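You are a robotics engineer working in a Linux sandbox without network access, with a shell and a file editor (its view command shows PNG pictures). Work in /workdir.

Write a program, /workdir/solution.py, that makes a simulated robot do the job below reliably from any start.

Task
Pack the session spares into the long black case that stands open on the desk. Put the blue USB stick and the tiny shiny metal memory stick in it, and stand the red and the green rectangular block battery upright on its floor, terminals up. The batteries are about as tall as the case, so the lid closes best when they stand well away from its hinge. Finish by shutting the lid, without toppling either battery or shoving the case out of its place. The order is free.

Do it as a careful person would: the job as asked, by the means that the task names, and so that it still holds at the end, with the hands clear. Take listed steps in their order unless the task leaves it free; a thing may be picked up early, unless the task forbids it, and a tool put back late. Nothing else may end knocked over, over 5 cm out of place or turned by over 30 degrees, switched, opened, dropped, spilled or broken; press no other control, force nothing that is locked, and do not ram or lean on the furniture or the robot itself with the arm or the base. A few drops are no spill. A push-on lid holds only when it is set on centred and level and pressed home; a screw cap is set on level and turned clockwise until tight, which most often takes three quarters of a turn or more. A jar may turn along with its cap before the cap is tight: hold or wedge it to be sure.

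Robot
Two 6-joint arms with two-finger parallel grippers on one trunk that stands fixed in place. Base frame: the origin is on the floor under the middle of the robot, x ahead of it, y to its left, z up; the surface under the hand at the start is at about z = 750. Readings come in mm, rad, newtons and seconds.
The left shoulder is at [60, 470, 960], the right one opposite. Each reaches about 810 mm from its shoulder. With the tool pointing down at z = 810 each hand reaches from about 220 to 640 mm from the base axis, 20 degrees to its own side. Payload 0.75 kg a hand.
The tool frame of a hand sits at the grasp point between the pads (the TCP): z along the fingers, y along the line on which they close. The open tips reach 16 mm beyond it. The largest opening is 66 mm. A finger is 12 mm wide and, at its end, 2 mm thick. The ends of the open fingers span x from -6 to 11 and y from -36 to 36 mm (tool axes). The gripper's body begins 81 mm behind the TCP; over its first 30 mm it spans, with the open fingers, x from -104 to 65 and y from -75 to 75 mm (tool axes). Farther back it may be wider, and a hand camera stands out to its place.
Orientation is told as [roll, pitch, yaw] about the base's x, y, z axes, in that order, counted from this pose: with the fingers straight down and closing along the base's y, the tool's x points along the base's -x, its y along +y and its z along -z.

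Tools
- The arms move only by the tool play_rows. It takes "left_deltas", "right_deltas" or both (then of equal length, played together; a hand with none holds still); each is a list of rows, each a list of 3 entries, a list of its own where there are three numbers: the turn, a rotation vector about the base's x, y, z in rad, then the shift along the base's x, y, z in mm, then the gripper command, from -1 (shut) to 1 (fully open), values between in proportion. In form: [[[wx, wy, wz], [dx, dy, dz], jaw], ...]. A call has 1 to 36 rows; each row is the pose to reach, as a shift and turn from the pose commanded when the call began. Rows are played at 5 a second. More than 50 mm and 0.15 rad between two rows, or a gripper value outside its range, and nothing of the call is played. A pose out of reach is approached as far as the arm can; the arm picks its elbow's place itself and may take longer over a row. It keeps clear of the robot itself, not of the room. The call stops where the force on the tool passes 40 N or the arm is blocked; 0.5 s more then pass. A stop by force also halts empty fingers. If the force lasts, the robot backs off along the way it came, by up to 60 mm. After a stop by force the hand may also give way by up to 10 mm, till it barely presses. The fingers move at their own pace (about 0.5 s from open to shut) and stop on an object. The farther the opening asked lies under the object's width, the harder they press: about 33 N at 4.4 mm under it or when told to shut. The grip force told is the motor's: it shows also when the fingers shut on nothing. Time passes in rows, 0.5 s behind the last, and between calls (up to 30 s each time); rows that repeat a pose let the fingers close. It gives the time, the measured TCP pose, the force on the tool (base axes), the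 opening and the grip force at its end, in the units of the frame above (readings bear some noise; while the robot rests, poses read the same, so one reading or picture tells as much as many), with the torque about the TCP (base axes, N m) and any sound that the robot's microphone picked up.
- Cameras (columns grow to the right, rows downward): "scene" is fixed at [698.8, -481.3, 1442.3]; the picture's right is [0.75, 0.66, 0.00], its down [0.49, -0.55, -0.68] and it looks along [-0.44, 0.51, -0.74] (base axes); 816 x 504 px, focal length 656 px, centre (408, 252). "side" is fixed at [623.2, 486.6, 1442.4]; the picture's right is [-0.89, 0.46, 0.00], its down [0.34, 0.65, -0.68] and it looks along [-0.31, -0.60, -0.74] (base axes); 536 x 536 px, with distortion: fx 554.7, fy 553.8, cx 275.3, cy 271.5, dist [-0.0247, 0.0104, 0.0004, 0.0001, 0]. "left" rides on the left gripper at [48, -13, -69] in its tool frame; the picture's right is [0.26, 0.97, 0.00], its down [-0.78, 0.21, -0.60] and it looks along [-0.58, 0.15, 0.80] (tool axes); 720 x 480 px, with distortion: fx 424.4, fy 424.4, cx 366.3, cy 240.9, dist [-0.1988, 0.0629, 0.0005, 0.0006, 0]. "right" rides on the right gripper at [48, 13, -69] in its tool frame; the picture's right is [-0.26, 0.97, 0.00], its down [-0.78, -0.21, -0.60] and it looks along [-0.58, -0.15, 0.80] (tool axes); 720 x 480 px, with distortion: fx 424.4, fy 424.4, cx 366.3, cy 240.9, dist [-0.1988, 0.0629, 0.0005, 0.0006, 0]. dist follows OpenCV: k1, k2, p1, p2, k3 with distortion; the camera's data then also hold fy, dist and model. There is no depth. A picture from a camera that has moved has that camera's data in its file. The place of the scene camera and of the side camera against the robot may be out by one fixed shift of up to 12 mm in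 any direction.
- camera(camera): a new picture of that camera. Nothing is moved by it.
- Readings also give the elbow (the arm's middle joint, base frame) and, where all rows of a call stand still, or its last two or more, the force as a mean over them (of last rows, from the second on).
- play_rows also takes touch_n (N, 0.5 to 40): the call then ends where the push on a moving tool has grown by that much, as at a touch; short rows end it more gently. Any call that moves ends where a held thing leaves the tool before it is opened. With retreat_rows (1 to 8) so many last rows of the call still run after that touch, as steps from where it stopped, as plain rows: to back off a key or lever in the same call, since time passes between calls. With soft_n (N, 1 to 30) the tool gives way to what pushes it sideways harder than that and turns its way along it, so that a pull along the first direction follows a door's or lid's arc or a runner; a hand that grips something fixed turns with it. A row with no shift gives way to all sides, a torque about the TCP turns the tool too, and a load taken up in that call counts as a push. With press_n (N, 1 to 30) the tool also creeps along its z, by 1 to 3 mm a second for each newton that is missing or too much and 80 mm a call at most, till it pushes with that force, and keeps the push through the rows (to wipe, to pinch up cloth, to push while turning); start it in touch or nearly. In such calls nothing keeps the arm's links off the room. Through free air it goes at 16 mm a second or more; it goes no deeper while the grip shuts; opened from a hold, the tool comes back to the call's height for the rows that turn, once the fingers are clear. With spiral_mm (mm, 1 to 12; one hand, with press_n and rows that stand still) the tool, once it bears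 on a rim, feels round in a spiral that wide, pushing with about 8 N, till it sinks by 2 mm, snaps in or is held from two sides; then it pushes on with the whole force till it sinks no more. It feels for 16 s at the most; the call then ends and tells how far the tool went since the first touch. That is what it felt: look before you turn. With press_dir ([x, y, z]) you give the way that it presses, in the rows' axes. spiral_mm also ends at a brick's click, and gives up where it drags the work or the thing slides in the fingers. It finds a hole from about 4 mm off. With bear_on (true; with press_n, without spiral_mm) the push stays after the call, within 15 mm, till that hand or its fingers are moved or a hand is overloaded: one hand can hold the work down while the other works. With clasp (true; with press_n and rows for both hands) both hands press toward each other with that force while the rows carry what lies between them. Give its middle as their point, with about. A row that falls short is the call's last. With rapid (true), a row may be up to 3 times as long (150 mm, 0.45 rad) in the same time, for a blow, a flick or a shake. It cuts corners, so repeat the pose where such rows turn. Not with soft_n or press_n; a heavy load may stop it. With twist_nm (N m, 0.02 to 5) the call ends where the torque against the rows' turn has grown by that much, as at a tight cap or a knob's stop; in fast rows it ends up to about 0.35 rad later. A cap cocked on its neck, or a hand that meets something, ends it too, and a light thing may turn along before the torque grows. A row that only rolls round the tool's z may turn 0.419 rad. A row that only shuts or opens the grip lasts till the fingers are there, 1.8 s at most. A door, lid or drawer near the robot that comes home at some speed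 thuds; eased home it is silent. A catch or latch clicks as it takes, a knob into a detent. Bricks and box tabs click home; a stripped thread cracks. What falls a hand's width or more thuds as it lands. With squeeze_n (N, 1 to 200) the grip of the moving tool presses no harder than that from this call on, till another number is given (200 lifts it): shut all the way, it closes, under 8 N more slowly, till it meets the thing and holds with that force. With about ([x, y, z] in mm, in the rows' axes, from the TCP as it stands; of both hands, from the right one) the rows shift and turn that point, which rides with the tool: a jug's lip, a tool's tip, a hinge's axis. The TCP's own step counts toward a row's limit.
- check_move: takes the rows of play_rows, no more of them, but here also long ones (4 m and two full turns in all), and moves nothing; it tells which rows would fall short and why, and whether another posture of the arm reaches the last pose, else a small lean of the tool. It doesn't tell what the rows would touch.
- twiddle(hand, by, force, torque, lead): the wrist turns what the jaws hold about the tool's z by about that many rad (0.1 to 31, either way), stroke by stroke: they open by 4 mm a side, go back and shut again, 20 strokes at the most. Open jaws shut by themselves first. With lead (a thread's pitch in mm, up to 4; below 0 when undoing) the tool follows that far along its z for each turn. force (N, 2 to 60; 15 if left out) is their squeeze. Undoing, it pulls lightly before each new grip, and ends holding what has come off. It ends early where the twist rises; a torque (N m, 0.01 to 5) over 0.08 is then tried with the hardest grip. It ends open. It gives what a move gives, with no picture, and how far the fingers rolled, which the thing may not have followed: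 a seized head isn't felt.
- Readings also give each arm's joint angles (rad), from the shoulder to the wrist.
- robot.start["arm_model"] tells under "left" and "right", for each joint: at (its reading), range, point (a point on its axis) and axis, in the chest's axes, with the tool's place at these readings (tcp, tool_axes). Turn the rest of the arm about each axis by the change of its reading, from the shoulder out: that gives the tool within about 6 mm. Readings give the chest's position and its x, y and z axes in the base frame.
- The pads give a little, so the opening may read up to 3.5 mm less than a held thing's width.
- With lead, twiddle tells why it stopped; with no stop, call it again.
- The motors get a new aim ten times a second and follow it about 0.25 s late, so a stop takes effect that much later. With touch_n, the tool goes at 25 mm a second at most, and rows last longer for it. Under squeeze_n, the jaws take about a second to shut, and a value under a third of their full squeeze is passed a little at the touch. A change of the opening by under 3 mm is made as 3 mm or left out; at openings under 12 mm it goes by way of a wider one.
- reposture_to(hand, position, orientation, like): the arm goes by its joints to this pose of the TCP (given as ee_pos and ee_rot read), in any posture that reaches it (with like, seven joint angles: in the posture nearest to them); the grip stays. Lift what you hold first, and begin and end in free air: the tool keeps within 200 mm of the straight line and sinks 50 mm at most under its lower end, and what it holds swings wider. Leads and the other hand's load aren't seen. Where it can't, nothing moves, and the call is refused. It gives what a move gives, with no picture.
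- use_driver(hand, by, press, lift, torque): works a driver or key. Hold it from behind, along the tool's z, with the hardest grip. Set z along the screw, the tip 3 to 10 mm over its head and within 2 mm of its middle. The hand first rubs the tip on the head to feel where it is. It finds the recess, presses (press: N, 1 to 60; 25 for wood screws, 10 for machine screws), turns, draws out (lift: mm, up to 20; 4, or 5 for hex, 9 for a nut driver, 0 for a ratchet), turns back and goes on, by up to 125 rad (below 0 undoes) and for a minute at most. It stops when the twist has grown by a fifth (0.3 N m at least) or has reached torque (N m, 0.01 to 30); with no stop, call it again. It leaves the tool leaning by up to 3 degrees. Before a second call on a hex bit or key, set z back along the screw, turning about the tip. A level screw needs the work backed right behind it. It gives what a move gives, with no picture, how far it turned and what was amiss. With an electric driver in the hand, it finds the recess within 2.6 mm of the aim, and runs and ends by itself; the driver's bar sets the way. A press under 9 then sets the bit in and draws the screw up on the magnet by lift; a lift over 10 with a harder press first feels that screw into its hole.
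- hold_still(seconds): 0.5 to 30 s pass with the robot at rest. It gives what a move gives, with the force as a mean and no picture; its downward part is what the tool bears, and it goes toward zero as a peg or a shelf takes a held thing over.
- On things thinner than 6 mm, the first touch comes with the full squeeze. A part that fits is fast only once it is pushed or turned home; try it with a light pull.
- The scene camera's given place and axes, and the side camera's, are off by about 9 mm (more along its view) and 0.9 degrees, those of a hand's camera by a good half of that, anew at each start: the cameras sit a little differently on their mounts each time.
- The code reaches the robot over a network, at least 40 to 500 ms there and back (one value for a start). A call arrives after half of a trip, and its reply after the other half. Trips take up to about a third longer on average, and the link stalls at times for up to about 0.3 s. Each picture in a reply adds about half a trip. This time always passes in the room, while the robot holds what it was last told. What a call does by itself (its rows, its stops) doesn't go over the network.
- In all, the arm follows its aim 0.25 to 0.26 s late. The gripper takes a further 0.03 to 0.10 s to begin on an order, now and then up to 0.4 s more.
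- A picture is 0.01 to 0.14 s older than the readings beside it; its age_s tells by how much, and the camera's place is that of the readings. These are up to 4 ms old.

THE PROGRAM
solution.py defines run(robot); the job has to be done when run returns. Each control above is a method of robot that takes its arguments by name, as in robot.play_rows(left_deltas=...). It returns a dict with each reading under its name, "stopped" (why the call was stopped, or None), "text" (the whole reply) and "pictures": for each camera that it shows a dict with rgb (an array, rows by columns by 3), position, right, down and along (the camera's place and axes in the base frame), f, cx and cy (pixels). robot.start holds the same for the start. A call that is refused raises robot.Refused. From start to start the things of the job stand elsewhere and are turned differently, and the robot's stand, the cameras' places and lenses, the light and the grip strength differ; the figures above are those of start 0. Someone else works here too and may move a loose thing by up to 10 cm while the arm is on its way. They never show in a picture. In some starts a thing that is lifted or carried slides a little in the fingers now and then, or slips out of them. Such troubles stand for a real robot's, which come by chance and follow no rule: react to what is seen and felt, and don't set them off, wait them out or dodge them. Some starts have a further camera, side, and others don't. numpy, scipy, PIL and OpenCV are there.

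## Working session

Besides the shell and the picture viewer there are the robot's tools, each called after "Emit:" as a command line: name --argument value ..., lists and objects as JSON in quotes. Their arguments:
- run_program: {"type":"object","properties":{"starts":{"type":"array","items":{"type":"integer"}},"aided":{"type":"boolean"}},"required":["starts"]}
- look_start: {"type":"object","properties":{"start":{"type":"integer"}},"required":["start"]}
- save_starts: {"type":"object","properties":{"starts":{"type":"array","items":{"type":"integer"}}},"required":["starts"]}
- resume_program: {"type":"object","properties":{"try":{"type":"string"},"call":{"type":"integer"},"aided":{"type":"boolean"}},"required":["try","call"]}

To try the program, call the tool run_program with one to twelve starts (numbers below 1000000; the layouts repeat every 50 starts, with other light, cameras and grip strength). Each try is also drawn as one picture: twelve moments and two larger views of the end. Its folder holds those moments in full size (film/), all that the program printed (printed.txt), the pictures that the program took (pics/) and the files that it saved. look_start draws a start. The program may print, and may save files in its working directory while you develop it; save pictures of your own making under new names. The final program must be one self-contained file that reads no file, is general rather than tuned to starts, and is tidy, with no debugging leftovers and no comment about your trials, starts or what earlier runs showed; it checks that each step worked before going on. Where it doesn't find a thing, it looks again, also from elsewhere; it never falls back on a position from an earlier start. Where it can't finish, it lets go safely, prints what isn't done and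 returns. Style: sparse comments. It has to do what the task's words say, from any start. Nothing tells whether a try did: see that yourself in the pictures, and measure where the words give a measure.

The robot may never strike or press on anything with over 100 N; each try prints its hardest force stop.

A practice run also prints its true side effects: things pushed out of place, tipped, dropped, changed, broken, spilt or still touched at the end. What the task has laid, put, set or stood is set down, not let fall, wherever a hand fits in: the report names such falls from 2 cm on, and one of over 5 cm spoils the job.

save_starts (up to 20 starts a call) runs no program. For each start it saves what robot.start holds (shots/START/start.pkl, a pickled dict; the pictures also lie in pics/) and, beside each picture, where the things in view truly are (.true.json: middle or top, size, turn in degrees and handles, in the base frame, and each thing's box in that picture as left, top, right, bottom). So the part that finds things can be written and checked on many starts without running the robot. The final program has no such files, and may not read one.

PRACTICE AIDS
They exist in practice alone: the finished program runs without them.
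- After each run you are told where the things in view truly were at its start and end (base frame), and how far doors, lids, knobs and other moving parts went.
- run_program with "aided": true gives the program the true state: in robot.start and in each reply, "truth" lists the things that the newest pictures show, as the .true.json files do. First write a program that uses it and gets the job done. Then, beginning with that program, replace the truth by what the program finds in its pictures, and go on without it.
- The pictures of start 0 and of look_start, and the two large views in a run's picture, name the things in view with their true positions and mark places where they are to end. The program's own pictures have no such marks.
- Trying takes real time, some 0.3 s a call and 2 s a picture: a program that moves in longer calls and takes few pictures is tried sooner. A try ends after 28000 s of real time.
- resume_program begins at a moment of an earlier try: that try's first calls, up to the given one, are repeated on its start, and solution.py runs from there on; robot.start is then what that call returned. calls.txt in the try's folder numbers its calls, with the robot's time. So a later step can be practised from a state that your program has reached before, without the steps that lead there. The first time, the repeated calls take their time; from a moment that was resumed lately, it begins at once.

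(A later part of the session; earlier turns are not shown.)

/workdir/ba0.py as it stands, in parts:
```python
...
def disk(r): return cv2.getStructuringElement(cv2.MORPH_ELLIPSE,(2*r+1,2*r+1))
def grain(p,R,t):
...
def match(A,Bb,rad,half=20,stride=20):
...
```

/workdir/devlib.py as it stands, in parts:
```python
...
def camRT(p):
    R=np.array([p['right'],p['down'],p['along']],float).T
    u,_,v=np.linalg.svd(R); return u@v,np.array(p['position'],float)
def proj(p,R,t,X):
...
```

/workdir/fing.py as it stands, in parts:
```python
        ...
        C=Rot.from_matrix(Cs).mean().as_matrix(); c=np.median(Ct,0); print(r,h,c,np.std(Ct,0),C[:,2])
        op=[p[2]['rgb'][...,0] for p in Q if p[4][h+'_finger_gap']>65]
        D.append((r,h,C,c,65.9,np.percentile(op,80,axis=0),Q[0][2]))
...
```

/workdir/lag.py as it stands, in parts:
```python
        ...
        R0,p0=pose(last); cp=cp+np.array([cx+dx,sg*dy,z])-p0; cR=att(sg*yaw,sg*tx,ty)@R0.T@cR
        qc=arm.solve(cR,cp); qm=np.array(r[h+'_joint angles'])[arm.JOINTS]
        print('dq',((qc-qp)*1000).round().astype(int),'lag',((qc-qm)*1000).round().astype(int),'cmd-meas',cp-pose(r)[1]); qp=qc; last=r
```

```bash
cd /workdir; cat > src/b_view.py <<'E'


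# Finger sections, from the tip back: distance, least and most x, inner and outer face.
FINGER = np.array([[0, -1, 9, 0, 2], [30, -12, 16, 3, 15], [52, -22, 27, 5, 25], [66, -27, 35, 5, 27],
                   [76, -27, 35, 5, 27], [97, -17, 25, 5, 29]], float)
TIP_X, TIP_Z = 4.0, 16.0
MAP_ORIGIN, MAP_SHAPE = np.array([180.0, -520.0]), (600, 1040)


def finger_points(gap, side, step=6.0):
    """Points along the edges of one finger, in the tool frame."""
    back = np.r_[np.arange(0, FINGER[-1, 0], step), FINGER[-1, 0]]
    x0, x1, y0, y1 = (np.interp(back, FINGER[:, 0], FINGER[:, k]) for k in range(1, 5))
    return np.vstack([np.c_[x, side * (gap / 2 + y), TIP_Z - back] for x in (x0, x1) for y in (y0, y1)])


def fingertip_outline(gap):
    """Points on the outline of both fingertips, and points just inside of each."""
    s = np.linspace(2, 28, 14)[:, None]
    points, inner = [], []
    for side in (-1, 1):
        mirror = np.array([1, side, 1])
        end = np.array([8.97, gap / 2, TIP_Z]) - np.linspace(2, 7.8, 7)[:, None] * [1, 0, 0]
        rear = np.array([-0.87, gap / 2, TIP_Z]) + s * [-0.36, 0.1, -1]
        front = np.array([8.97, gap / 2 + 2.03, TIP_Z]) + s * [0.2, 0.43, -1]
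        for edge in (end, rear, front):
            points.append(np.stack([edge, edge + unit(edge[1] - edge[0])], 1) * mirror)
            inner.append(np.tile(np.array([3, gap / 2 + 2, 4]) * mirror, (len(edge), 1)))
    return np.vstack(points), np.vstack(inner)


def sample(image, pixels, outside=0.0):
    """Bilinear values of an image at pixels of any shape."""
    flat = np.asarray(pixels, np.float32).reshape(-1, 2)
    padded = np.full((-len(flat) % 1024 + len(flat), 2), -9, np.float32)
    padded[:len(flat)] = flat
    values = cv2.remap(image, padded.reshape(-1, 1024, 2), None, cv2.INTER_LINEAR, borderValue=(outside,) * 4)
    return values.reshape((-1,) + image.shape[2:])[:len(flat)].reshape(pixels.shape[:-1] + image.shape[2:])


class View:
    """One picture, with the best known pose of its camera."""

    def __init__(self, name, picture, reading, arm=None):
        self.name, self.arm = name, arm
        self.rgb = np.ascontiguousarray(picture["rgb"], np.uint8)
        self.focal = np.array([picture["f"], picture.get("fy", picture["f"])], float)
        self.centre = np.array([picture["cx"], picture["cy"]], float)
        self.dist = np.array(picture.get("dist", np.zeros(5)), float)
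        self.read_R = proper(np.array([picture["right"], picture["down"], picture["along"]], float).T)
        self.read_t = np.array(picture["position"], float)
        self.R, self.t = self.read_R, self.read_t
        self.reading = reading
        if arm:
            self.q, self.gap = joints_of(reading, arm), reading[name + "_finger_gap"]
            self.tool_R, self.tool_p = read_pose(reading, arm)

    def pixels(self, local):
        """Pixels of points in the camera's own axes; far off the picture where they can't be seen."""
        depth = np.maximum(local[..., 2], 1e-3)
        x, y = local[..., 0] / depth, local[..., 1] / depth
        r2 = np.minimum(x * x + y * y, 2.5)
        k1, k2, p1, p2, k3 = self.dist
        k = 1 + r2 * (k1 + r2 * (k2 + r2 * k3))
        x, y = np.clip(x, -5, 5), np.clip(y, -5, 5)
        bent = [x * k + 2 * p1 * x * y + p2 * (r2 + 2 * x * x), y * k + p1 * (r2 + 2 * y * y) + 2 * p2 * x * y]
        return np.stack(bent, -1) * self.focal + self.centre

    def project(self, points):
        return self.pixels((points - self.t) @ self.R)

    def rays(self, pixels):
        K = np.array([[self.focal[0], 0, self.centre[0]], [0, self.focal[1], self.centre[1]], [0, 0, 1]])
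        flat = cv2.undistortPointsIter(np.array(pixels, float).reshape(-1, 1, 2), K, self.dist, None, None, (3, 30, 1e-8))
        return np.c_[flat.reshape(-1, 2), np.ones(len(flat))] @ self.R.T

    def on_level(self, pixels, z):
        rays = self.rays(pixels)
        return self.t + rays * ((z - self.t[2]) / np.minimum(rays[:, 2:], -1e-3))

    def colours(self, sigma=1.0):
        """Log brightness and the log ratios red/blue and red/green, which shadows leave nearly alone."""
        return colours_of(blur(self.rgb.astype(np.float32), sigma))

    def cover(self, solids, grow=0):
        """Mask of the pixels that convex solids cover; each is given by points on its edges."""
        mask = np.zeros(self.rgb.shape[:2], np.uint8)
        for points in solids:
            local = (points - self.t) @ self.R
            local = local[local[:, 2] > 2]
            if len(local) < 3:
                continue
            flat = np.clip(local[:, :2] / local[:, 2:], -30, 30).astype(np.float32)
            hull = cv2.convexHull(flat)[:, 0]
            rim = (hull[:, None] + np.linspace(0, 1, 16)[:, None] * (np.roll(hull, -1, 0) - hull)[:, None]).reshape(-1, 2)
            rim *= np.minimum(1, 4.5 / (np.abs(rim).max(1, keepdims=True) + 1e-6))
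            outline = self.pixels(np.c_[rim, np.ones(len(rim))])
            cv2.fillPoly(mask, [np.round(outline * 8).astype(np.int32)], 1, shift=3)
        return (cv2.dilate(mask, disk(grow)) if grow else mask) > 0

    def own_fingers(self, grow=6):
        if not self.arm:
            return np.zeros(self.rgb.shape[:2], bool)
        R, p = self.arm.true_pose(self.tool_R, self.tool_p, self.q)
        fingers = [finger_points(self.gap, side) for side in (-1, 1)]
        parts = [f[(f[:, 2] <= near) & (f[:, 2] >= far)] for f in fingers for near, far in ((16, -27), (-25, -90))]
        return self.cover([part @ R.T + p for part in parts], grow)

    def flatten(self, image, z=DESK, outside=0.0):
        """The image as seen from above on a level plane, at one pixel per mm."""
        rows, cols = MAP_SHAPE
        x, y = np.meshgrid(np.arange(-4, rows + 4, 4) + 1.5, np.arange(-4, cols + 4, 4) + 1.5, indexing="ij")
        coarse = self.project(np.stack([x + MAP_ORIGIN[0], y + MAP_ORIGIN[1], np.full(x.shape, z)], -1))
        fine = cv2.resize(coarse.astype(np.float32), None, fx=4, fy=4)[4:-4, 4:-4]
        return cv2.remap(image, fine, None, cv2.INTER_LINEAR, borderValue=(outside,) * 4)

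    def find_grain(self):
        """Fine texture of the bare desk, flattened, and where there is any."""
        height = self.t[2] - DESK
        flat = self.flatten(blur(self.rgb.astype(np.float32), max(0.3, 0.45 * self.focal[0] / height)))
        _, warm, red = colours_of(blur(flat, 1))
        bare = (warm > 0.95) & (red > 0.24 * warm) & (red < 0.3 + 0.33 * warm) & (flat[..., 0] > 14)
        bare = cv2.morphologyEx(bare.astype(np.uint8), cv2.MORPH_CLOSE, disk(1))
        bare &= self.flatten((~self.own_fingers()).astype(np.uint8))
        x, y = np.ogrid[:MAP_SHAPE[0], :MAP_SHAPE[1]]
        near = np.hypot(x + MAP_ORIGIN[0] - self.t[0], y + MAP_ORIGIN[1] - self.t[1]) < 2.2 * height
        bare = (cv2.erode(bare, disk(3)) * near).astype(np.float32)

        def mean(image, sigma):
            return blur(image * bare, sigma) / (blur(bare, sigma) + 1e-4)

        light = np.log(flat.sum(2) + 10)
        detail = (mean(light, 0.8) - mean(light, 3)) * bare
        self.grain = (40 * np.clip(detail / (np.sqrt(mean(detail ** 2, 6)) + 0.004), -3, 3)).astype(np.int8)
        self.bare = bare > 0
        self.grain_pose = self.R, self.t


def colours_of(rgb):
    logs = np.log(np.maximum(rgb, 0) + 3)
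    return logs.mean(-1), logs[..., 0] - logs[..., 2], logs[..., 0] - logs[..., 1]


def joints_of(reading, arm):
    return np.array(reading[arm.name + "_joint angles"])[arm.JOINTS]


def read_pose(reading, arm):
    R = Rotation.from_euler("xyz", reading[arm.name + "_ee_rot"]).as_matrix() @ DOWNWARD
    return R, np.array(reading[arm.name + "_ee_pos"], float)


def match_grain(a, b, reach, twist=0.0):
    """Rays of two views to the same spots of the desk, with the weight of each match."""
    half = 20
    first = a.grain.astype(np.float32)
    second = cv2.copyMakeBorder(b.grain.astype(np.float32), *[reach] * 4, cv2.BORDER_CONSTANT) + 0.01
    shared = cv2.blur((a.bare & b.bare).astype(np.float32), (2 * half, 2 * half))
    spots = np.argwhere(shared[2 * half:-2 * half:half, 2 * half:-2 * half:half] > 0.6) * half + 2 * half
    found = []
    for i, j in spots[::1 + len(spots) // 160]:
        warp = cv2.getRotationMatrix2D((float(j), float(i)), twist, 1) - [[0, 0, j - half], [0, 0, i - half]]
        patch = cv2.warpAffine(first, warp, (2 * half + 1,) * 2)
        score = cv2.matchTemplate(second[i - half:i + half + 2 * reach + 1, j - half:j + half + 2 * reach + 1],
                                  patch, cv2.TM_CCORR_NORMED)
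        _, peak, _, (x, y) = cv2.minMaxLoc(score)
        if peak < 0.35 or not (0 < x < 2 * reach and 0 < y < 2 * reach):
            continue
        n = score[y - 1:y + 2, x - 1:x + 2].astype(float)
        mixed = (n[2, 0] + n[0, 2] - n[2, 2] - n[0, 0]) / 4
        sharp = np.array([[2 * peak - n[2, 1] - n[0, 1], mixed], [mixed, 2 * peak - n[1, 2] - n[1, 0]]])
        if np.linalg.eigvalsh(sharp)[0] < 0.006:
            continue
        shift = np.linalg.solve(sharp, [(n[2, 1] - n[0, 1]) / 2, (n[1, 2] - n[1, 0]) / 2])
        if np.abs(shift).max() < 1.2:
            found.append([i, j, i + y - reach + shift[0], j + x - reach + shift[1], *np.linalg.cholesky(sharp).T.ravel()])
    if len(found) < 9:
        return None
    found = np.array(found)
    mapping, good = cv2.findHomography(found[:, :2], found[:, 2:4], cv2.RANSAC, 1.5 + reach / 30)
    if mapping is None or good.sum() < max(9 + reach // 12, 0.3 * len(found)):
        return None
    if np.abs(mapping[:2, :2] - np.eye(2)).max() > 0.9:
        return None
    found = found[good.ravel() > 0]
    rays = [(np.c_[spot + MAP_ORIGIN, np.full(len(spot), DESK)] - view.grain_pose[1]) @ view.grain_pose[0]
            for view, spot in ((a, found[:, :2]), (b, found[:, 2:4]))]
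    return rays[0], rays[1], 4 * found[:, 4:].reshape(-1, 2, 2)


class Calibration:
    """Finds the errors of the arms and cameras from the desk's grain and the fingertips in the pictures."""

    ARM_SPREAD = np.r_[0.03, 0.006, 0.008, 0.06, 0.05, 0.08, [0.007] * 4, [0.006] * 3, [4.0] * 3]
    FIXED_SPREAD = np.r_[[0.011] * 3, [8.0] * 3]
    HAND_SPREAD = np.r_[[0.002] * 3, [0.6] * 3]

    def __init__(self, arms):
        self.arms = arms
        self.views, self.matches, self.tips = [], {}, {}
        self.values = np.zeros(32)
        self.spread = np.tile(self.ARM_SPREAD, 2)
        self.doubt = self.spread

    def add(self, view):
        twins = [v for v in self.views if v.name == view.name and not v.arm]
        view.slot = twins[0].slot if twins else len(self.values)
        if not twins:
            self.values = np.r_[self.values, np.zeros(6)]
            self.spread = np.r_[self.spread, self.HAND_SPREAD if view.arm else self.FIXED_SPREAD]
        self.views.append(view)
        self.place(view)

    def place(self, view):
        """Set a view's pose from the present values; returns how it changes with them."""
        R, t = view.read_R, view.read_t
        change = np.zeros((6, len(self.values)))
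        change[:, view.slot:view.slot + 6] = np.eye(6)
        if view.arm:
            arm, first = view.arm, 16 * HANDS.index(view.name)
            R, t = arm.true_pose(turn(view.tool_R @ arm.errors[10:13]) @ R, t + view.tool_R @ arm.errors[13:], view.q)
            tool, _, axes, points = arm.chain(view.q + arm.offsets(view.q))
            twists = np.hstack([axes, np.cross(axes, t - points)]).T
            change[:, first:first + 6] = twists
            change[:, first + 6:first + 10] = (twists * arm.moments(view.q))[:, arm.SAGGING]
            change[:3, first + 10:first + 13] = change[3:, first + 13:first + 16] = tool
        slack = self.values[view.slot:view.slot + 6]
        view.R, view.t = turn(slack[:3]) @ R, t + slack[3:]
        return change

    def solve(self, rounds):
        count = len(self.views)
        for _ in range(rounds):
            change = np.vstack([self.place(view) for view in self.views])
            normal, slope = np.zeros((6 * count, 6 * count)), np.zeros(6 * count)
            for (i, j), (rays_i, rays_j, weight) in self.matches.items():
                (spot_i, move_i), (spot_j, move_j) = self.hits(self.views[i], rays_i), self.hits(self.views[j], rays_j)
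                miss = apply(weight, spot_i - spot_j)
                moves = weight @ np.concatenate([move_i, -move_j], 2)
                # misses count against the cameras' heights, or the whole scene would shrink
                moves[..., [5, 11]] -= miss[..., None] / (self.views[i].t[2] + self.views[j].t[2] - 2 * DESK)
                trusted = (moves / (1 + dot(miss, miss))[:, None, None]).reshape(-1, 12)
                index = np.r_[6 * i:6 * i + 6, 6 * j:6 * j + 6]
                normal[np.ix_(index, index)] += trusted.T @ moves.reshape(-1, 12)
                slope[index] += trusted.T @ miss.ravel()
            normal = change.T @ normal @ change + np.diag(self.spread ** -2.0)
            slope = change.T @ slope + self.values / self.spread ** 2
            for name, (information, mount) in self.tips.items():
                index = np.arange(10, 16) + 16 * HANDS.index(name)
                normal[np.ix_(index, index)] += information
                slope[index] += information @ (self.values[index] - mount)
            self.values = self.values - np.linalg.solve(normal, slope)
            for k, name in enumerate(HANDS):
                self.arms[name].errors = self.values[16 * k:16 * k + 16]
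        self.doubt = np.sqrt(np.diag(np.linalg.inv(normal)))
        for view in self.views:
            self.place(view)

    @staticmethod
    def hits(view, rays):
        rays = rays @ view.R.T
        rays = rays * ((DESK - view.t[2]) / rays[:, 2:])
        onto = np.concatenate([np.broadcast_to(np.eye(2), (len(rays), 2, 2)), -rays[:, :2, None] / rays[:, 2:, None]], 2)
        return (view.t + rays)[:, :2], np.concatenate([-onto @ skew(rays), onto], 2)

    def link(self, i, reach, partners, twists=(0,)):
        view = self.views[i]
        others = [j for j, v in enumerate(self.views) if j != i and hasattr(v, "bare") and v.slot != view.slot]
        shared = {j: (view.bare[::4, ::4] & self.views[j].bare[::4, ::4]).sum() for j in others}
        for j in sorted(others, key=shared.get, reverse=True)[:partners]:
            if (j, i) in self.matches or shared[j] < 150:
                continue
            found = [match_grain(view, self.views[j], reach, twist) for twist in twists]
            found = [match for match in found if match]
            if found:
                self.matches[i, j] = max(found, key=lambda match: len(match[0]))

    def support(self, i):
        return sum(len(match[0]) for pair, match in self.matches.items() if i in pair)

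    def restart(self):
        """Calibrate from all pictures so far, however far off the poses still are."""
        for name in HANDS:
            self.find_fingertips(name)
        for reach, twists in ((52, (-5, 0, 5)), (20, (0,)), (5, (0,))):
            self.solve(1)
            self.matches = {}
            for view in self.views:
                view.find_grain()
            for i in range(len(self.views)):
                self.link(i, reach, 5, twists)
            self.solve(12)

    def refine(self, view):
        view.find_grain()
        self.link(self.views.index(view), 8, 4)
        self.solve(3)

    def find_fingertips(self, name):
        """Where the camera sits on the hand, from the outline of the open fingers."""
        views = [v for v in self.views if v.name == name and v.gap > 60]
        view = views[0]
        given_R = Rotation.from_matrix([v.tool_R.T @ v.read_R for v in views]).mean().as_matrix()
        given_t = np.median([v.tool_R.T @ (v.read_t - v.tool_p) for v in views], axis=0)
        edges, inner = fingertip_outline(np.median([v.gap for v in views]))
        light = np.sqrt(blur(np.percentile([v.rgb[..., 0] for v in views], 85, axis=0).astype(np.float32), 0.8))

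        def seen(mount, points):
            return view.pixels((points - given_t - mount[..., None, 3:]) @ turn(mount[..., :3]) @ given_R)

        mount = np.zeros(6)
        along = unit(seen(mount, edges[:, 1]) - seen(mount, edges[:, 0]))
        across = np.c_[-along[:, 1], along[:, 0]]
        across *= np.sign(dot(across, seen(mount, edges[:, 0]) - seen(mount, inner)))[:, None]
        steps = np.arange(-13, 13.1, 0.75)
        shifts = np.stack(np.meshgrid(steps, steps, steps[::2]), -1).reshape(-1, 3)
        shifts = np.c_[0 * shifts, shifts]
        spots = seen(shifts, edges[:, 0])
        rise = sample(light, spots + 3 * across) - sample(light, spots - 3 * across)
        mount = shifts[np.clip(rise, -2, 4).mean(1).argmax()]
        nudges = np.diag([1e-4] * 3 + [1e-2] * 3)
        for reach in (5, 3, 2, 2):
            offsets = np.arange(-reach - 0.5, reach + 0.6, 0.25)
            spots = seen(mount, edges[:, 0])
            profile = sample(light, spots[:, None] + offsets[:, None] * across[:, None]) ** 2
            rise = profile[:, 4:] - profile[:, :-4]
            peak = np.maximum(rise - 0.6 * rise.max(1, keepdims=True), 0) + 1e-6
            miss = dot(peak, offsets[2:-2]) / peak.sum(1)
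            weight = (rise.max(1) > 10) / (1 + (3 * miss / reach) ** 2)
            moves = (dot(seen(mount + nudges, edges[:, 0]) - spots, across) / nudges.sum(1)[:, None]).T
            information = moves.T * weight @ moves
            prior = np.diag(self.ARM_SPREAD[10:] ** -2.0)
            mount = mount + np.linalg.solve(information + prior, moves.T @ (weight * miss) - prior @ mount)
        if weight.mean() > 0.4:
            self.tips[name] = information, mount
E
cat > dv.py <<'E'
import glob,pickle,time,json,sys,os
src=''.join(open(f).read() for f in sorted(glob.glob('/workdir/src/[a-y]_*.py')))
open('/workdir/dev/all.py','w').write(src)
exec(compile(src,'/workdir/dev/all.py','exec'))
np.set_printoptions(precision=2,suppress=True,linewidth=200)
E
cat > t1.py <<'E'
from dv import *
for run in '035':
    st,log=pickle.load(open(f'runs/004_start{run}/log.pkl','rb')); P=[l for l in log if l[0]=='pic']
    arms={h:Arm(h,st) for h in HANDS}; cal=Calibration(arms)
    for c,p in st['pictures'].items():
        if c!='side': cal.add(View(c,p,st,arms.get(c)))
    use=[1,10,16,29,38,44]
    for i in use: cal.add(View(P[i][1],P[i][2],P[i][4],arms[P[i][1]]))
    t0=time.time(); cal.restart(); print('t',time.time()-t0,[cal.support(i) for i in range(len(cal.views))],list(cal.tips))
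    def show():
        for h in HANDS:
            e=arms[h].errors; print(h,np.degrees(e[:13]),e[13:])
    show()
    rest=[i for i in range(len(P)) if i not in use and P[i][1] in HANDS]
    def tcps(): return np.array([arms[P[i][1]].true_pose(*read_pose(P[i][4],arms[P[i][1]]),joints_of(P[i][4],arms[P[i][1]]))[1] for i in rest])
    a=tcps(); t0=time.time()
    for i in rest:
        v=View(P[i][1],P[i][2],P[i][4],arms[P[i][1]]); cal.add(v); cal.refine(v)
    print('t',(time.time()-t0)/len(rest),[cal.support(i) for i in range(len(cal.views))]); show()
    d=a-tcps(); print('tcp change',d[:20].mean(0),d[:20].std(0),d[-20:].mean(0),d[-20:].std(0))
    print('slack',(cal.values[38:].reshape(-1,6)*[57,57,57,1,1,1]).std(0))
    # check against the true boxes
    err=[]
    for v,i in zip(cal.views[9:],rest):
        for t in P[i][3]:
            if t['name']=='memory stick' and 'box' in t:
                u=v.project(t['centre']+[0,0,.5]*np.ones(3)+(CUBE*t['size']/2)@yawed(np.radians(t['yaw'])).T); b=np.r_[u.min(0),u.max(0)]-t['box']
                if np.abs(b[:2]-b[2:]).max()<5: 
                    B=np.array(t['box']); err.append(v.on_level([(B[:2]+B[2:]-1)/2],752.5)[0]-t['centre'])
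    print('mem err',np.mean(err,0),np.std(err,0),len(err))
ims=[]
for v in cal.views[9:15]:
    im=(255*(v.rgb/255)**.6).astype(np.uint8)[:,:,::-1].copy(); m=v.own_fingers(0).astype(np.uint8)
    im[m!=cv2.erode(m,disk(1))]=(0,255,0); ims.append(cv2.resize(im,None,fx=.7,fy=.7,interpolation=cv2.INTER_AREA))
cv2.imwrite('dev/m.png',np.vstack([np.hstack(ims[:3]),np.hstack(ims[3:])]))
E
python3 t1.py
```

```text
t 5.65887188911438 [665, 399, 348, 426, 350, 385, 331, 220, 414] ['left', 'right']
left [ 1.3  -0.12  0.07 -2.48 -2.63 -2.08  0.02 -0.03  0.02 -0.02  0.51  0.29 -0.3 ] [-3.69 -2.09 -2.75]
right [-0.27 -0.02 -0.02 -0.02 -0.85  0.5   0.04 -0.03 -0.02 -0.03 -0.05  0.09 -0.31] [-7.72  1.08  0.63]
t 0.3144987537747338 [2399, 1762, 940, 2087, 470, 676, 1587, 247, 708, 1606, 570, 126, 252, 1058, 845, 504, 201, 260, 225, 156, 88, 223, 136, 328, 311, 404, 601, 367, 491, 485, 983, 679, 367, 351, 802, 416, 173, 169, 186, 222, 239, 133, 0, 149, 232, 203, 260, 583, 270, 363, 445]
left [ 1.25 -0.18  0.44 -2.46 -2.75 -2.21 -0.01 -0.19 -0.02 -0.11  0.51  0.29 -0.29] [-3.7  -2.09 -2.75]
right [-0.24 -0.05 -0.09  0.03 -0.8   0.51  0.13 -0.14 -0.19 -0.3  -0.05  0.15 -0.28] [-7.81  1.14  0.54]
tcp change [-0.26 -0.68  0.09] [0.2  0.07 0.17] [ 0.18 -0.6   0.15] [0.24 0.08 0.11]
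slack [0.05 0.03 0.04 0.28 0.29 0.27]
mem err nan nan 0
t 5.940965890884399 [612, 409, 417, 454, 289, 439, 372, 274, 416] ['left', 'right']
left [-1.1  -0.1   0.07  2.56  1.79 -0.53 -0.1   0.09 -0.03  0.02  0.09  0.04 -0.12] [-2.23  2.87  1.43]
right [-1.41 -0.07  0.04  3.46  1.73 -2.87 -0.05 -0.04 -0.08 -0.01 -0.1  -0.37 -0.33] [-1.77 -2.14 -5.47]
t 0.3077657222747803 [1258, 1674, 1853, 2248, 452, 653, 1747, 335, 882, 1726, 624, 217, 258, 1208, 787, 498, 193, 298, 227, 89, 70, 239, 175, 363, 333, 394, 604, 355, 490, 516, 1668, 745, 467, 400, 888, 544, 225, 158, 181, 266, 233, 156, 216, 150, 269, 208, 322, 393, 313, 358, 302]
left [-1.19 -0.07  0.14  2.62  1.87 -0.69 -0.04 -0.16 -0.22 -0.02  0.07  0.09 -0.12] [-2.31  2.86  1.44]
right [-1.43  0.11 -0.01  3.47  1.89 -2.88 -0.02 -0.34 -0.17 -0.16 -0.07 -0.33 -0.29] [-1.86 -2.03 -5.42]
tcp change [-0.85 -0.39  0.1 ] [0.23 0.17 0.19] [-0.77 -0.19  0.12] [0.11 0.11 0.15]
slack [0.06 0.05 0.03 0.33 0.38 0.28]
mem err nan nan 0
t 6.269033193588257 [632, 373, 355, 375, 320, 438, 361, 278, 426] ['left', 'right']
left [ 1.68  0.12 -0.1  -4.08 -0.73 -5.83  0.08 -0.16  0.   -0.   -0.12  0.05 -0.11] [ 2.21 -2.64  1.98]
right [ 1.11 -0.04 -0.05 -2.12 -0.73 -2.    0.22 -0.15 -0.05 -0.03  0.03 -0.08 -0.05] [-4.44 -0.86  7.88]
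t 0.32502646105630056 [1233, 2252, 2013, 2306, 504, 547, 1671, 336, 602, 2148, 724, 348, 410, 1016, 1006, 456, 218, 329, 252, 144, 136, 130, 174, 365, 451, 541, 511, 382, 557, 390, 1757, 761, 777, 495, 774, 463, 282, 224, 297, 252, 269, 229, 148, 175, 410, 213, 342, 584, 357, 355, 334]
left [ 1.62  0.11  0.15 -4.06 -0.78 -5.84  0.06 -0.32 -0.02  0.08 -0.13  0.03 -0.11] [ 2.24 -2.65  1.98]
right [ 0.98 -0.19 -0.05 -2.06 -0.72 -2.24  0.36 -0.25 -0.16 -0.29  0.05 -0.11 -0.02] [-4.42 -0.78  7.85]
tcp change [-0.82  0.33  0.05] [0.1  0.11 0.22] [ 0.   -0.41  0.1 ] [0.16 0.06 0.07]
slack [0.07 0.05 0.07 0.37 0.37 0.28]
mem err nan nan 0
numpy/_core/fromnumeric.py:3860: RuntimeWarning: Mean of empty slice.
  return _methods._mean(a, axis=axis, dtype=dtype,
numpy/_core/_methods.py:144: RuntimeWarning: invalid value encountered in scalar divide
  ret = ret.dtype.type(ret / rcount)
numpy/_core/_methods.py:222: RuntimeWarning: Degrees of freedom <= 0 for slice
  ret = _var(a, axis=axis, dtype=dtype, out=out, ddof=ddof,
numpy/_core/_methods.py:180: RuntimeWarning: invalid value encountered in divide
  arrmean = um.true_divide(arrmean, div, out=arrmean,
numpy/_core/_methods.py:214: RuntimeWarning: invalid value encountered in scalar divide
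  ret = ret.dtype.type(ret / rcount)
```

View /workdir/dev/m.png

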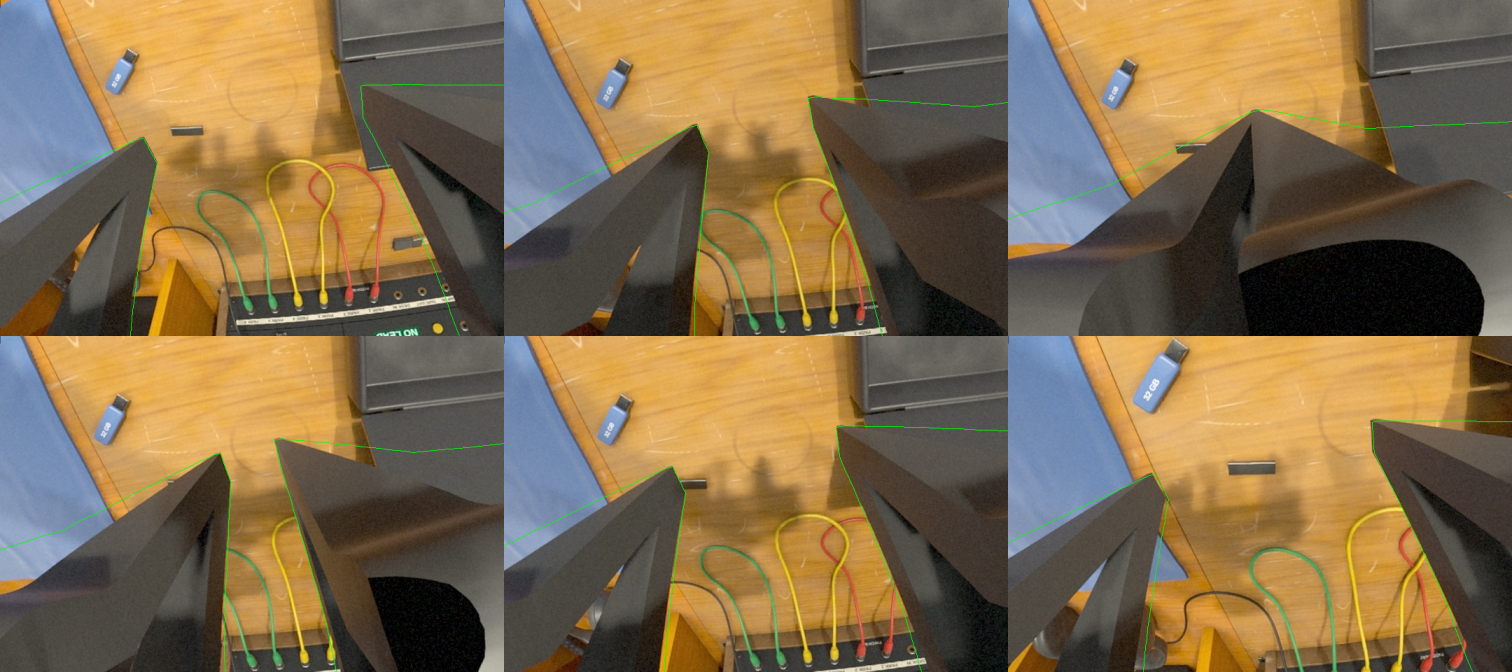

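```bash
cd /workdir; cat > exp_rig.py <<'E'
import pickle
OUT=open('out.txt','w')
def say(*a): print(*a,file=OUT,flush=True)
np.set_printoptions(precision=1,suppress=True,linewidth=200)
def att(yaw,tx=0,ty=0): return turn(np.radians([tx,ty,0]))@yawed(np.radians(yaw))@DOWNWARD
class X:
    def __init__(s,robot):
        s.r=robot; s.last=robot.start; s.jaw={'left':1,'right':1}; s.log=[]
        s.arms={h:Arm(h,s.last) for h in HANDS}; s.cal=Calibration(s.arms)
        s.cmd={h:read_pose(s.last,s.arms[h]) for h in HANDS}
        for c,p in s.last['pictures'].items(): s.cal.add(View(c,p,s.last,s.arms.get(c)))
    def pose(s,h):
        a=s.arms[h]; return a.true_pose(*read_pose(s.last,a),joints_of(s.last,a))
    def rd(s,h,R,p):
        a=s.arms[h]; q=a.solve(R,np.array(p,float)); assert np.isfinite(q).all(),(p,'out of reach')
        return a.chain(q-a.offsets(q))[:2]
    def path(s,P,jaw=None,hold=1,**kw):
        rows={}
        for h,poses in P.items():
            R0,p0=s.cmd[h]
            if jaw is not None: s.jaw[h]=jaw
            rows[h+'_deltas']=[[list(turn_of(R@R0.T)),list(p-p0),s.jaw[h]] for R,p in poses+[poses[-1]]*hold]; s.cmd[h]=poses[-1]
        s.last=s.r.play_rows(**rows,**kw)
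        s.log.append(('move',s.last))
        return s.last
    def go(s,T,step=30,**kw):
        T={h:s.rd(h,*t) for h,t in T.items()}
        n=int(max(max(1,np.ceil(np.linalg.norm(T[h][1]-s.cmd[h][1])/step),np.ceil(np.linalg.norm(turn_of(T[h][0]@s.cmd[h][0].T))/.13)) for h in T))
        return s.path({h:[(turn(turn_of(R@s.cmd[h][0].T)*k/n)@s.cmd[h][0],s.cmd[h][1]+(p-s.cmd[h][1])*k/n) for k in range(1,n+1)] for h,(R,p) in T.items()},**kw)
    def pic(s,c,add=True):
        r=s.r.camera(camera=c); s.log.append(('pic',c,r['pictures'][c],r.get('truth'),s.last))
        if add: s.cal.add(View(c,r['pictures'][c],s.last,s.arms.get(c)))
        return r
    def save(s): pickle.dump((s.r.start,s.log),open('log.pkl','wb'))
    def show(s,h,tag='',R=None):
        l=s.last; Rt,p=s.pose(h); extra=[(k,v) for k,v in l.items() if not k.startswith(('left','right','chest')) and k not in('t','text','truth','pictures') and v]
        say(tag,l['t'],'true',p,'lead',s.cmd[h][1]-l[h+'_ee_pos'],np.degrees(turn_of(s.cmd[h][0]@read_pose(l,s.arms[h])[0].T)),'F',l[h+'_contact_force'],l[h+'_finger_gap'],extra or '')
    def survey(s):
        for p,yaw,tx,ty in(((400,220,970),0,0,0),((450,240,960),80,0,0),((480,260,950),140,0,0)):
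            s.go({h:(att(-a.side*yaw,-a.side*tx,ty),[p[0],a.side*p[1],p[2]]) for h,a in s.arms.items()},hold=2)
            for h in HANDS: s.pic(h)
        s.go({h:(att(0),[330,a.side*380,960]) for h,a in s.arms.items()},hold=2)
        for c in s.r.start['pictures']: s.pic(c)
        s.cal.restart()
E
cat > e3.py <<'E'
def run(robot):
    x=X(robot); h='right'; x.survey()
    c=np.array([t for t in robot.start['truth'] if t['name']=='microphone case'][0]['centre'])
    def lid():
        r=x.pic('scene',False); 
        return [t.get('now',(t['centre'],t.get('yaw'))) for t in r['truth'] if t['name'] in('microphone case lid','microphone case')]
    px,py=c[0]+50,-330
    x.go({h:(att(0),[px,py,900])},jaw=0); x.show(h,900)
    x.go({h:(att(0),[px,py,820])},step=15,hold=2); x.show(h,820)
    x.go({h:(att(0),[px,py,820])},hold=10); x.show(h,820)
    x.go({h:(att(0),[px,py,785])},step=6,hold=2); x.show(h,785)
    for z in(780,775,772,769,766,763,760,757,754,751,748,745,742,750,760,770,780,790,800,830):
        x.go({h:(att(0),[px,py,z])},step=4,hold=1); x.show(h,z)
    for dx,dy in((3,0),(6,0),(9,0),(6,0),(3,0),(0,0),(0,3),(0,6),(0,3),(0,0),(0,-3)):
        x.go({h:(att(0),[px+dx,py+dy,830])},step=4,hold=1); x.show(h,(dx,dy))
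    R=att(0,40,0)
    x.go({h:(att(0),[px,py,950])},jaw=-1)
    def tip(a,r=88,n=9):
        a=np.radians(a); return np.array([c[0]+50,c[1]-75,802])+r*np.array([-np.cos(a),0,np.sin(a)])+n*np.array([np.sin(a),0,np.cos(a)])-R@[4,0,14]
    x.go({h:(R,tip(115,n=35)+[0,-60,60])}); x.show(h,lid())
    x.go({h:(R,tip(115,n=35))},step=10); x.show(h,lid())
    for a in(115,105,95,85,70,55,40,25,12):
        x.go({h:(R,tip(a,n=14))},step=4,hold=2); x.show(h,(a,lid()))
        if a in(70,40,12):
            x.go({h:(R,tip(a,n=45))},step=10,hold=10); x.show(h,('back',lid()))
    for n in(14,8,2,-4,-10):
        x.go({h:(R,tip(0,n=n))},step=3,hold=2); x.show(h,(n,lid()))
    x.go({h:(R,tip(0,n=120))},hold=2); x.show(h,lid())
    x.save()
E
cat src/[a-b]_*.py exp_rig.py e3.py > solution.py
```

```text
(no output)
```

Emit:
run_program --starts '[4]' --aided true

```text
start 4: the program ran to its end; ended at 123 s after 90 calls; force stops 1, the hardest at 46 N; side effects: none; picture: runs/006_start4/film.png
truly, at the start (base frame, mm): usb stick middle [404.0, -160.0, 754.0], turned 173.0 degrees; microphone case inside top [380.0, 0.0, 755.0], turned -90.0 degrees; memory stick middle [458.0, -223.0, 752.0], turned -5.0 degrees; block battery middle [386.0, 167.0, 774.0], turned -138.0 degrees; block battery middle [472.0, 136.0, 774.0], turned 62.0 degrees; microphone case lid middle [455.0, 0.0, 848.0], turned to 115.0 degrees (shut 0.0, open 115.0); microphone case middle [380.0, 0.0, 776.0], turned -90.0 degrees; percussion shaker middle [615.0, 185.0, 805.0], turned -90.0 degrees; touch stylus middle [590.0, 50.0, 754.0], turned -85.0 degrees; cassette middle [605.0, 290.0, 755.0], turned -96.0 degrees
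truly, at the end (base frame, mm): usb stick middle [404.0, -160.0, 754.0], turned 173.0 degrees; microphone case inside top [380.0, 0.0, 755.0], turned -90.0 degrees; memory stick middle [458.0, -223.0, 752.0], turned -5.0 degrees; block battery middle [386.0, 167.0, 774.0], turned -138.0 degrees; block battery middle [472.0, 136.0, 774.0], turned 62.0 degrees; microphone case lid middle [378.0, 0.0, 805.0], turned to -0.0 degrees (shut 0.0, open 115.0); microphone case middle [380.0, 0.0, 776.0], turned -90.0 degrees; touch stylus middle [590.0, 50.0, 754.0], turned -85.0 degrees; cassette middle [605.0, 290.0, 755.0], turned -96.0 degrees; cassette middle [620.0, 420.0, 755.0], turned -86.0 degrees; red patch lead middle [688.0, -87.0, 769.0]; yellow patch lead middle [680.0, -164.0, 769.0]; percussion shaker middle [615.0, 185.0, 805.0], turned -90.0 degrees; mug middle [625.0, 570.0, 797.0], turned 50.0 degrees; screen cleaning pad middle [685.0, 70.0, 764.0], turned -98.0 degrees; tape stop key middle [722.0, 376.0, 795.0], slid to -0.0 (shut 0.0, open 4.0)
truly, parts that move: microphone case lid turns from 0 (shut) to 115 (open) degrees: 115 at the start, -0 to 115 on the way, -0 at the end; tape stop key slides from 0 (shut) to 4 (open) mm: -0 at the start, -0 to -0 on the way, -0 at the end; tape play key slides from 0 (shut) to 4 (open) mm: -0 at the start, -0 to -0 on the way, -0 at the end
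```

```bash
cd /workdir; cat runs/006_start4/out.txt
```

```text
900 27.0 true [ 424.3 -333.6  904.4] lead [ 5.6  3.9 -4.3] [-0.4 -0.6 -0.2] F [-11.8, -5.5, -0.2] 33.0 
820 29.1 true [ 428.8 -331.6  828.1] lead [ 1.1  1.9 -8.3] [-0.9  0.3  0.1] F [3.6, 1.3, 6.4] 33.0 
820 31.9 true [ 428.  -331.8  827.3] lead [ 1.9  2.1 -7.4] [-0.9  0.3  0. ] F [1.6, 0.3, 5.2] 33.0 
785 34.1 true [ 428.9 -331.3  792.4] lead [ 1.   1.5 -7.5] [-0.9  0.3 -0. ] F [3.9, 1.8, 5.4] 33.0 
780 35.3 true [ 429.3 -331.3  787.1] lead [ 0.6  1.5 -7.2] [-0.9  0.3 -0.1] F [3.5, 1.7, 6.2] 33.0 
775 36.5 true [ 428.6 -331.6  781.9] lead [ 1.3  1.9 -7. ] [-0.9  0.3 -0.1] F [1.5, 0.8, 5.3] 33.0 
772 37.5 true [ 428.6 -331.6  778.6] lead [ 1.3  1.9 -6.8] [-0.9  0.3 -0.1] F [3.2, 0.9, 5.1] 33.0 
769 38.5 true [ 428.7 -331.6  776.3] lead [ 1.2  1.9 -7.5] [-0.9  0.3 -0.1] F [4.1, 1.7, 6.2] 33.0 
766 39.5 true [ 428.6 -331.6  773.4] lead [ 1.3  1.9 -7.6] [-0.9  0.3 -0.1] F [2.0, 1.8, 6.4] 33.0 
763 40.4 true [ 428.5 -331.6  770.1] lead [ 1.4  1.8 -7.3] [-0.9  0.3 -0.1] F [3.4, 1.2, 5.8] 33.0 
760 41.4 true [ 427.8 -331.6  767.1] lead [ 2.1  1.8 -7.2] [-0.9  0.  -0.1] F [-0.5, -0.1, 8.5] 33.0 
757 42.4 true [ 427.9 -331.6  766.9] lead [  2.    1.8 -10. ] [-0.9  0.2 -0.1] F [-0.6, 0.1, 16.4] 33.5 
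754 43.4 true [ 428.  -331.5  766.7] lead [  1.9   1.8 -12.9] [-0.9  0.2 -0.1] F [-3.5, -1.4, 21.8] 33.5 
751 44.4 true [ 428.1 -331.4  766.5] lead [  1.8   1.7 -15.7] [-0.9  0.3 -0.1] F [-5.6, -3.3, 27.9] 33.6 
748 45.4 true [ 428.2 -331.5  766.6] lead [  1.7   1.8 -18.8] [-0.9  0.3  0. ] F [-8.7, -4.5, 33.6] 33.7 
745 46.4 true [ 427.9 -332.1  767. ] lead [  2.    2.3 -22.3] [-0.9  0.3  0.2] F [-3.9, -0.6, 4.9] 33.0 [('stopped', 'stopped in row 2 (right hand): the force on the tool passed its limit at 46 N (the readings are from after the stop); the commanded pose is now the measured one'), ('stops so far', '1, the hardest at 46 N'), ('stopped in row 2 (right hand)', 'the force on the tool passed its limit at 46 N (the readings are from after the stop); the commanded pose is now the measured one')]
742 47.4 true [ 427.9 -332.1  767. ] lead [  1.9   2.3 -25.3] [-0.9  0.3  0.2] F [-1.1, 0.1, 8.3] 33.0 [('stops so far', '1, the hardest at 46 N')]
750 48.8 true [ 427.4 -332.4  767.4] lead [  2.5   2.6 -17.5] [-0.6  0.2  0.2] F [0.8, -0.1, -3.9] 33.0 [('stops so far', '1, the hardest at 46 N')]
760 50.2 true [ 424.1 -333.4  771.4] lead [  5.8   3.6 -11.4] [-0.4 -0.9  0.2] F [0.8, 0.3, -10.4] 33.0 [('stops so far', '1, the hardest at 46 N')]
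770 51.6 true [ 424.1 -333.5  782. ] lead [  5.8   3.8 -12. ] [-0.3 -0.8  0.1] F [0.4, 0.7, -8.8] 33.0 [('stops so far', '1, the hardest at 46 N')]
780 53.0 true [ 423.7 -333.6  790.3] lead [  6.2   3.8 -10.2] [-0.2 -1.   0. ] F [-3.3, -1.0, -9.3] 33.0 [('stops so far', '1, the hardest at 46 N')]
790 54.4 true [ 424.  -333.2  801.2] lead [  5.9   3.4 -11.1] [-0.3 -0.9  0. ] F [-2.4, 0.4, -9.2] 33.0 [('stops so far', '1, the hardest at 46 N')]
800 55.8 true [ 423.7 -333.2  810.4] lead [  6.1   3.5 -10.4] [-0.3 -1.  -0. ] F [-1.5, -0.9, -9.7] 33.0 [('stops so far', '1, the hardest at 46 N')]
830 58.2 true [ 424.9 -332.7  840.3] lead [  5.    2.9 -10.2] [-0.3 -1.1  0. ] F [-2.1, -0.4, -9.4] 33.0 [('stops so far', '1, the hardest at 46 N')]
(3, 0) 59.1 true [ 428.4 -331.6  843.4] lead [  4.5   1.8 -13.4] [-0.5 -0.7  0. ] F [-3.6, 0.3, -5.6] 33.0 [('stops so far', '1, the hardest at 46 N')]
(6, 0) 60.1 true [ 432.4 -331.3  846.4] lead [  3.5   1.5 -16.5] [-0.7 -0.3  0. ] F [-7.2, -1.6, -4.6] 33.0 [('stops so far', '1, the hardest at 46 N')]
(9, 0) 61.1 true [ 435.9 -331.5  849.1] lead [  3.    1.7 -19.3] [-0.8  0.1  0. ] F [-10.5, -2.7, -2.2] 33.0 [('stops so far', '1, the hardest at 46 N')]
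(6, 0) 62.1 true [ 436.1 -331.5  849.2] lead [ -0.2   1.7 -19.4] [-0.8  0.1  0. ] F [7.2, 3.4, -0.2] 33.0 [('stops so far', '1, the hardest at 46 N')]
(3, 0) 63.1 true [ 433.1 -332.4  847. ] lead [ -0.3   2.5 -17.1] [-0.7 -0.3  0. ] F [11.8, 3.5, -1.3] 33.0 [('stops so far', '1, the hardest at 46 N')]
(0, 0) 64.0 true [ 429.5 -332.4  844.7] lead [  0.4   2.6 -14.7] [-0.5 -0.7 -0.1] F [15.4, 4.3, -3.7] 33.0 [('stops so far', '1, the hardest at 46 N')]
(0, 3) 65.0 true [ 428.7 -330.   844.7] lead [  1.1   3.2 -14.7] [-0.4 -0.7  0. ] F [11.3, 2.7, -3.0] 33.0 [('stops so far', '1, the hardest at 46 N')]
(0, 6) 66.0 true [ 427.6 -327.1  844.9] lead [  2.2   3.3 -14.9] [-0.5 -0.7  0. ] F [5.6, 1.2, -4.0] 33.0 [('stops so far', '1, the hardest at 46 N')]
(0, 3) 67.0 true [ 427.8 -327.6  845.1] lead [  2.1   0.8 -15.1] [-0.6 -0.6  0. ] F [7.3, 3.4, -3.7] 33.0 [('stops so far', '1, the hardest at 46 N')]
(0, 0) 68.0 true [ 428.5 -331.   844.9] lead [  1.4   1.1 -14.9] [-0.5 -0.7  0. ] F [13.7, 6.7, -3.5] 33.0 [('stops so far', '1, the hardest at 46 N')]
(0, -3) 69.0 true [ 428.5 -334.1  844.1] lead [  1.4   1.2 -14.1] [-0.5 -0.9  0. ] F [16.6, 6.6, -2.5] 33.0 [('stops so far', '1, the hardest at 46 N')]
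[115.0, ([380.0, 0.0, 776.0], -90.0)] 73.0 true [ 502.8 -148.8  956.7] lead [  0.1   4.7 -19.3] [-0.2 -0.   0.9] F [-16.0, -8.6, -0.1] 0.0 [('stops so far', '1, the hardest at 46 N')]
[115.0, ([380.0, 0.0, 776.0], -90.0)] 75.7 true [503.  -88.1 896.5] lead [ -0.1   4.1 -19.1] [-0.5  0.   0.6] F [-16.1, -10.9, 2.0] 0.0 [('stops so far', '1, the hardest at 46 N')]
(115, [110.1, ([380.0, 0.0, 776.0], -90.0)]) 78.0 true [485.8 -88.  887.6] lead [-1.9  3.9 -1. ] [ 0.2 -1.3  1. ] F [20.3, 10.9, -2.7] 0.0 [('stops so far', '1, the hardest at 46 N')]
(105, [102.2, ([380.0, 0.0, 776.0], -90.0)]) 79.9 true [471.7 -87.5 896.1] lead [-1.4  3.5 -2. ] [ 0.2 -1.3  0.8] F [16.6, 9.8, -3.0] 0.0 [('stops so far', '1, the hardest at 46 N')]
(95, [95.0, ([380.0, 0.0, 776.0], -90.0)]) 81.8 true [457.7 -87.3 902. ] lead [-2.   3.2 -2.9] [ 0.2 -1.3  0.9] F [17.9, 11.2, -3.4] 0.0 [('stops so far', '1, the hardest at 46 N')]
(85, [87.7, ([380.0, 0.0, 776.0], -90.0)]) 83.7 true [443.  -87.7 906.1] lead [-2.7  3.5 -4.5] [ 0.2 -1.1  0.9] F [16.9, 9.9, -1.9] 0.0 [('stops so far', '1, the hardest at 46 N')]
(70, [75.3, ([380.0, 0.0, 776.0], -90.0)]) 86.0 true [419.7 -87.3 906.1] lead [-2.7  3.1 -6. ] [ 0.1 -1.1  0.9] F [16.7, 10.5, -3.6] 0.0 [('stops so far', '1, the hardest at 46 N')]
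('back', [75.3, ([380.0, 0.0, 776.0], -90.0)]) 89.5 true [445.9 -85.8 931.3] lead [  0.3   1.6 -20.8] [-0.8  0.4  0.7] F [-15.3, -8.7, -0.6] 0.0 [('stops so far', '1, the hardest at 46 N')]
(55, [61.1, ([380.0, 0.0, 776.0], -90.0)]) 93.5 true [397.4 -87.1 900. ] lead [-2.4  2.8 -7.3] [ 0.3 -0.9  1. ] F [15.7, 10.3, -2.7] 0.0 [('stops so far', '1, the hardest at 46 N')]
(40, [-0.0, ([380.0, 0.0, 776.0], -90.0)]) 95.8 true [377.1 -87.3 888.5] lead [-1.5  3.1 -8.7] [ 0.  -0.8  0.9] F [13.8, 10.1, -3.8] 0.0 [('heard', 'click'), ('stops so far', '1, the hardest at 46 N')]
('back', [-0.0, ([380.0, 0.0, 776.0], -90.0)]) 99.3 true [394.1 -86.6 910.8] lead [ 1.5  2.3 -7.2] [ 0.4 -0.6  0.8] F [-3.6, -0.2, -7.8] 0.0 [('stops so far', '1, the hardest at 46 N')]
(25, [-0.0, ([380.0, 0.0, 776.0], -90.0)]) 103.2 true [362.1 -87.  874.2] lead [ -1.9   2.7 -11.9] [-0.  -0.6  0.8] F [11.5, 8.0, -4.8] 0.0 [('stops so far', '1, the hardest at 46 N')]
(12, [-0.0, ([380.0, 0.0, 776.0], -90.0)]) 105.5 true [353.7 -86.7 865. ] lead [ -2.9   2.4 -20.8] [-0.8  0.1  0.8] F [7.3, 4.2, 1.0] 0.0 [('stops so far', '1, the hardest at 46 N')]
('back', [-0.0, ([380.0, 0.0, 776.0], -90.0)]) 109.0 true [355.6 -88.2 881.6] lead [ 1.7  3.8 -6.9] [ 0.7 -0.6  0.9] F [0.3, 2.0, -9.2] 0.0 [('stops so far', '1, the hardest at 46 N')]
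(14, [-0.0, ([380.0, 0.0, 776.0], -90.0)]) 113.7 true [348.9 -85.6 853.2] lead [ -3.    1.1 -27.2] [-1.1  0.9  0.9] F [2.7, 0.8, 5.3] 0.0 [('stops so far', '1, the hardest at 46 N')]
(8, [-0.0, ([380.0, 0.0, 776.0], -90.0)]) 115.4 true [348.8 -85.3 847.4] lead [ -2.9   0.9 -27.3] [-1.2  0.9  1.1] F [2.3, 0.5, 5.4] 0.0 [('stops so far', '1, the hardest at 46 N')]
(2, [-0.0, ([380.0, 0.0, 776.0], -90.0)]) 117.1 true [348.3 -85.3 841.6] lead [ -2.4   0.9 -27.5] [-1.3  1.   0.8] F [2.5, 0.7, 4.8] 0.0 [('stops so far', '1, the hardest at 46 N')]
(-4, [-0.0, ([380.0, 0.0, 776.0], -90.0)]) 118.8 true [347.7 -85.7 834.6] lead [ -1.8   1.3 -26.6] [-1.1  0.9  0.7] F [-1.0, -1.3, 2.7] 0.0 [('stops so far', '1, the hardest at 46 N')]
(-10, [-0.0, ([380.0, 0.0, 776.0], -90.0)]) 120.5 true [347.  -85.6 827.8] lead [ -1.1   1.2 -25.7] [-1.2  0.5  0.7] F [0.5, 0.0, 5.1] 0.0 [('stops so far', '1, the hardest at 46 N')]
[-0.0, ([380.0, 0.0, 776.0], -90.0)] 122.7 true [347.3 -87.2 938.4] lead [-1.1  2.8 -6. ] [ 0.9 -0.7  0.9] F [-1.6, -0.4, -9.3] 0.0 [('stops so far', '1, the hardest at 46 N')]
```

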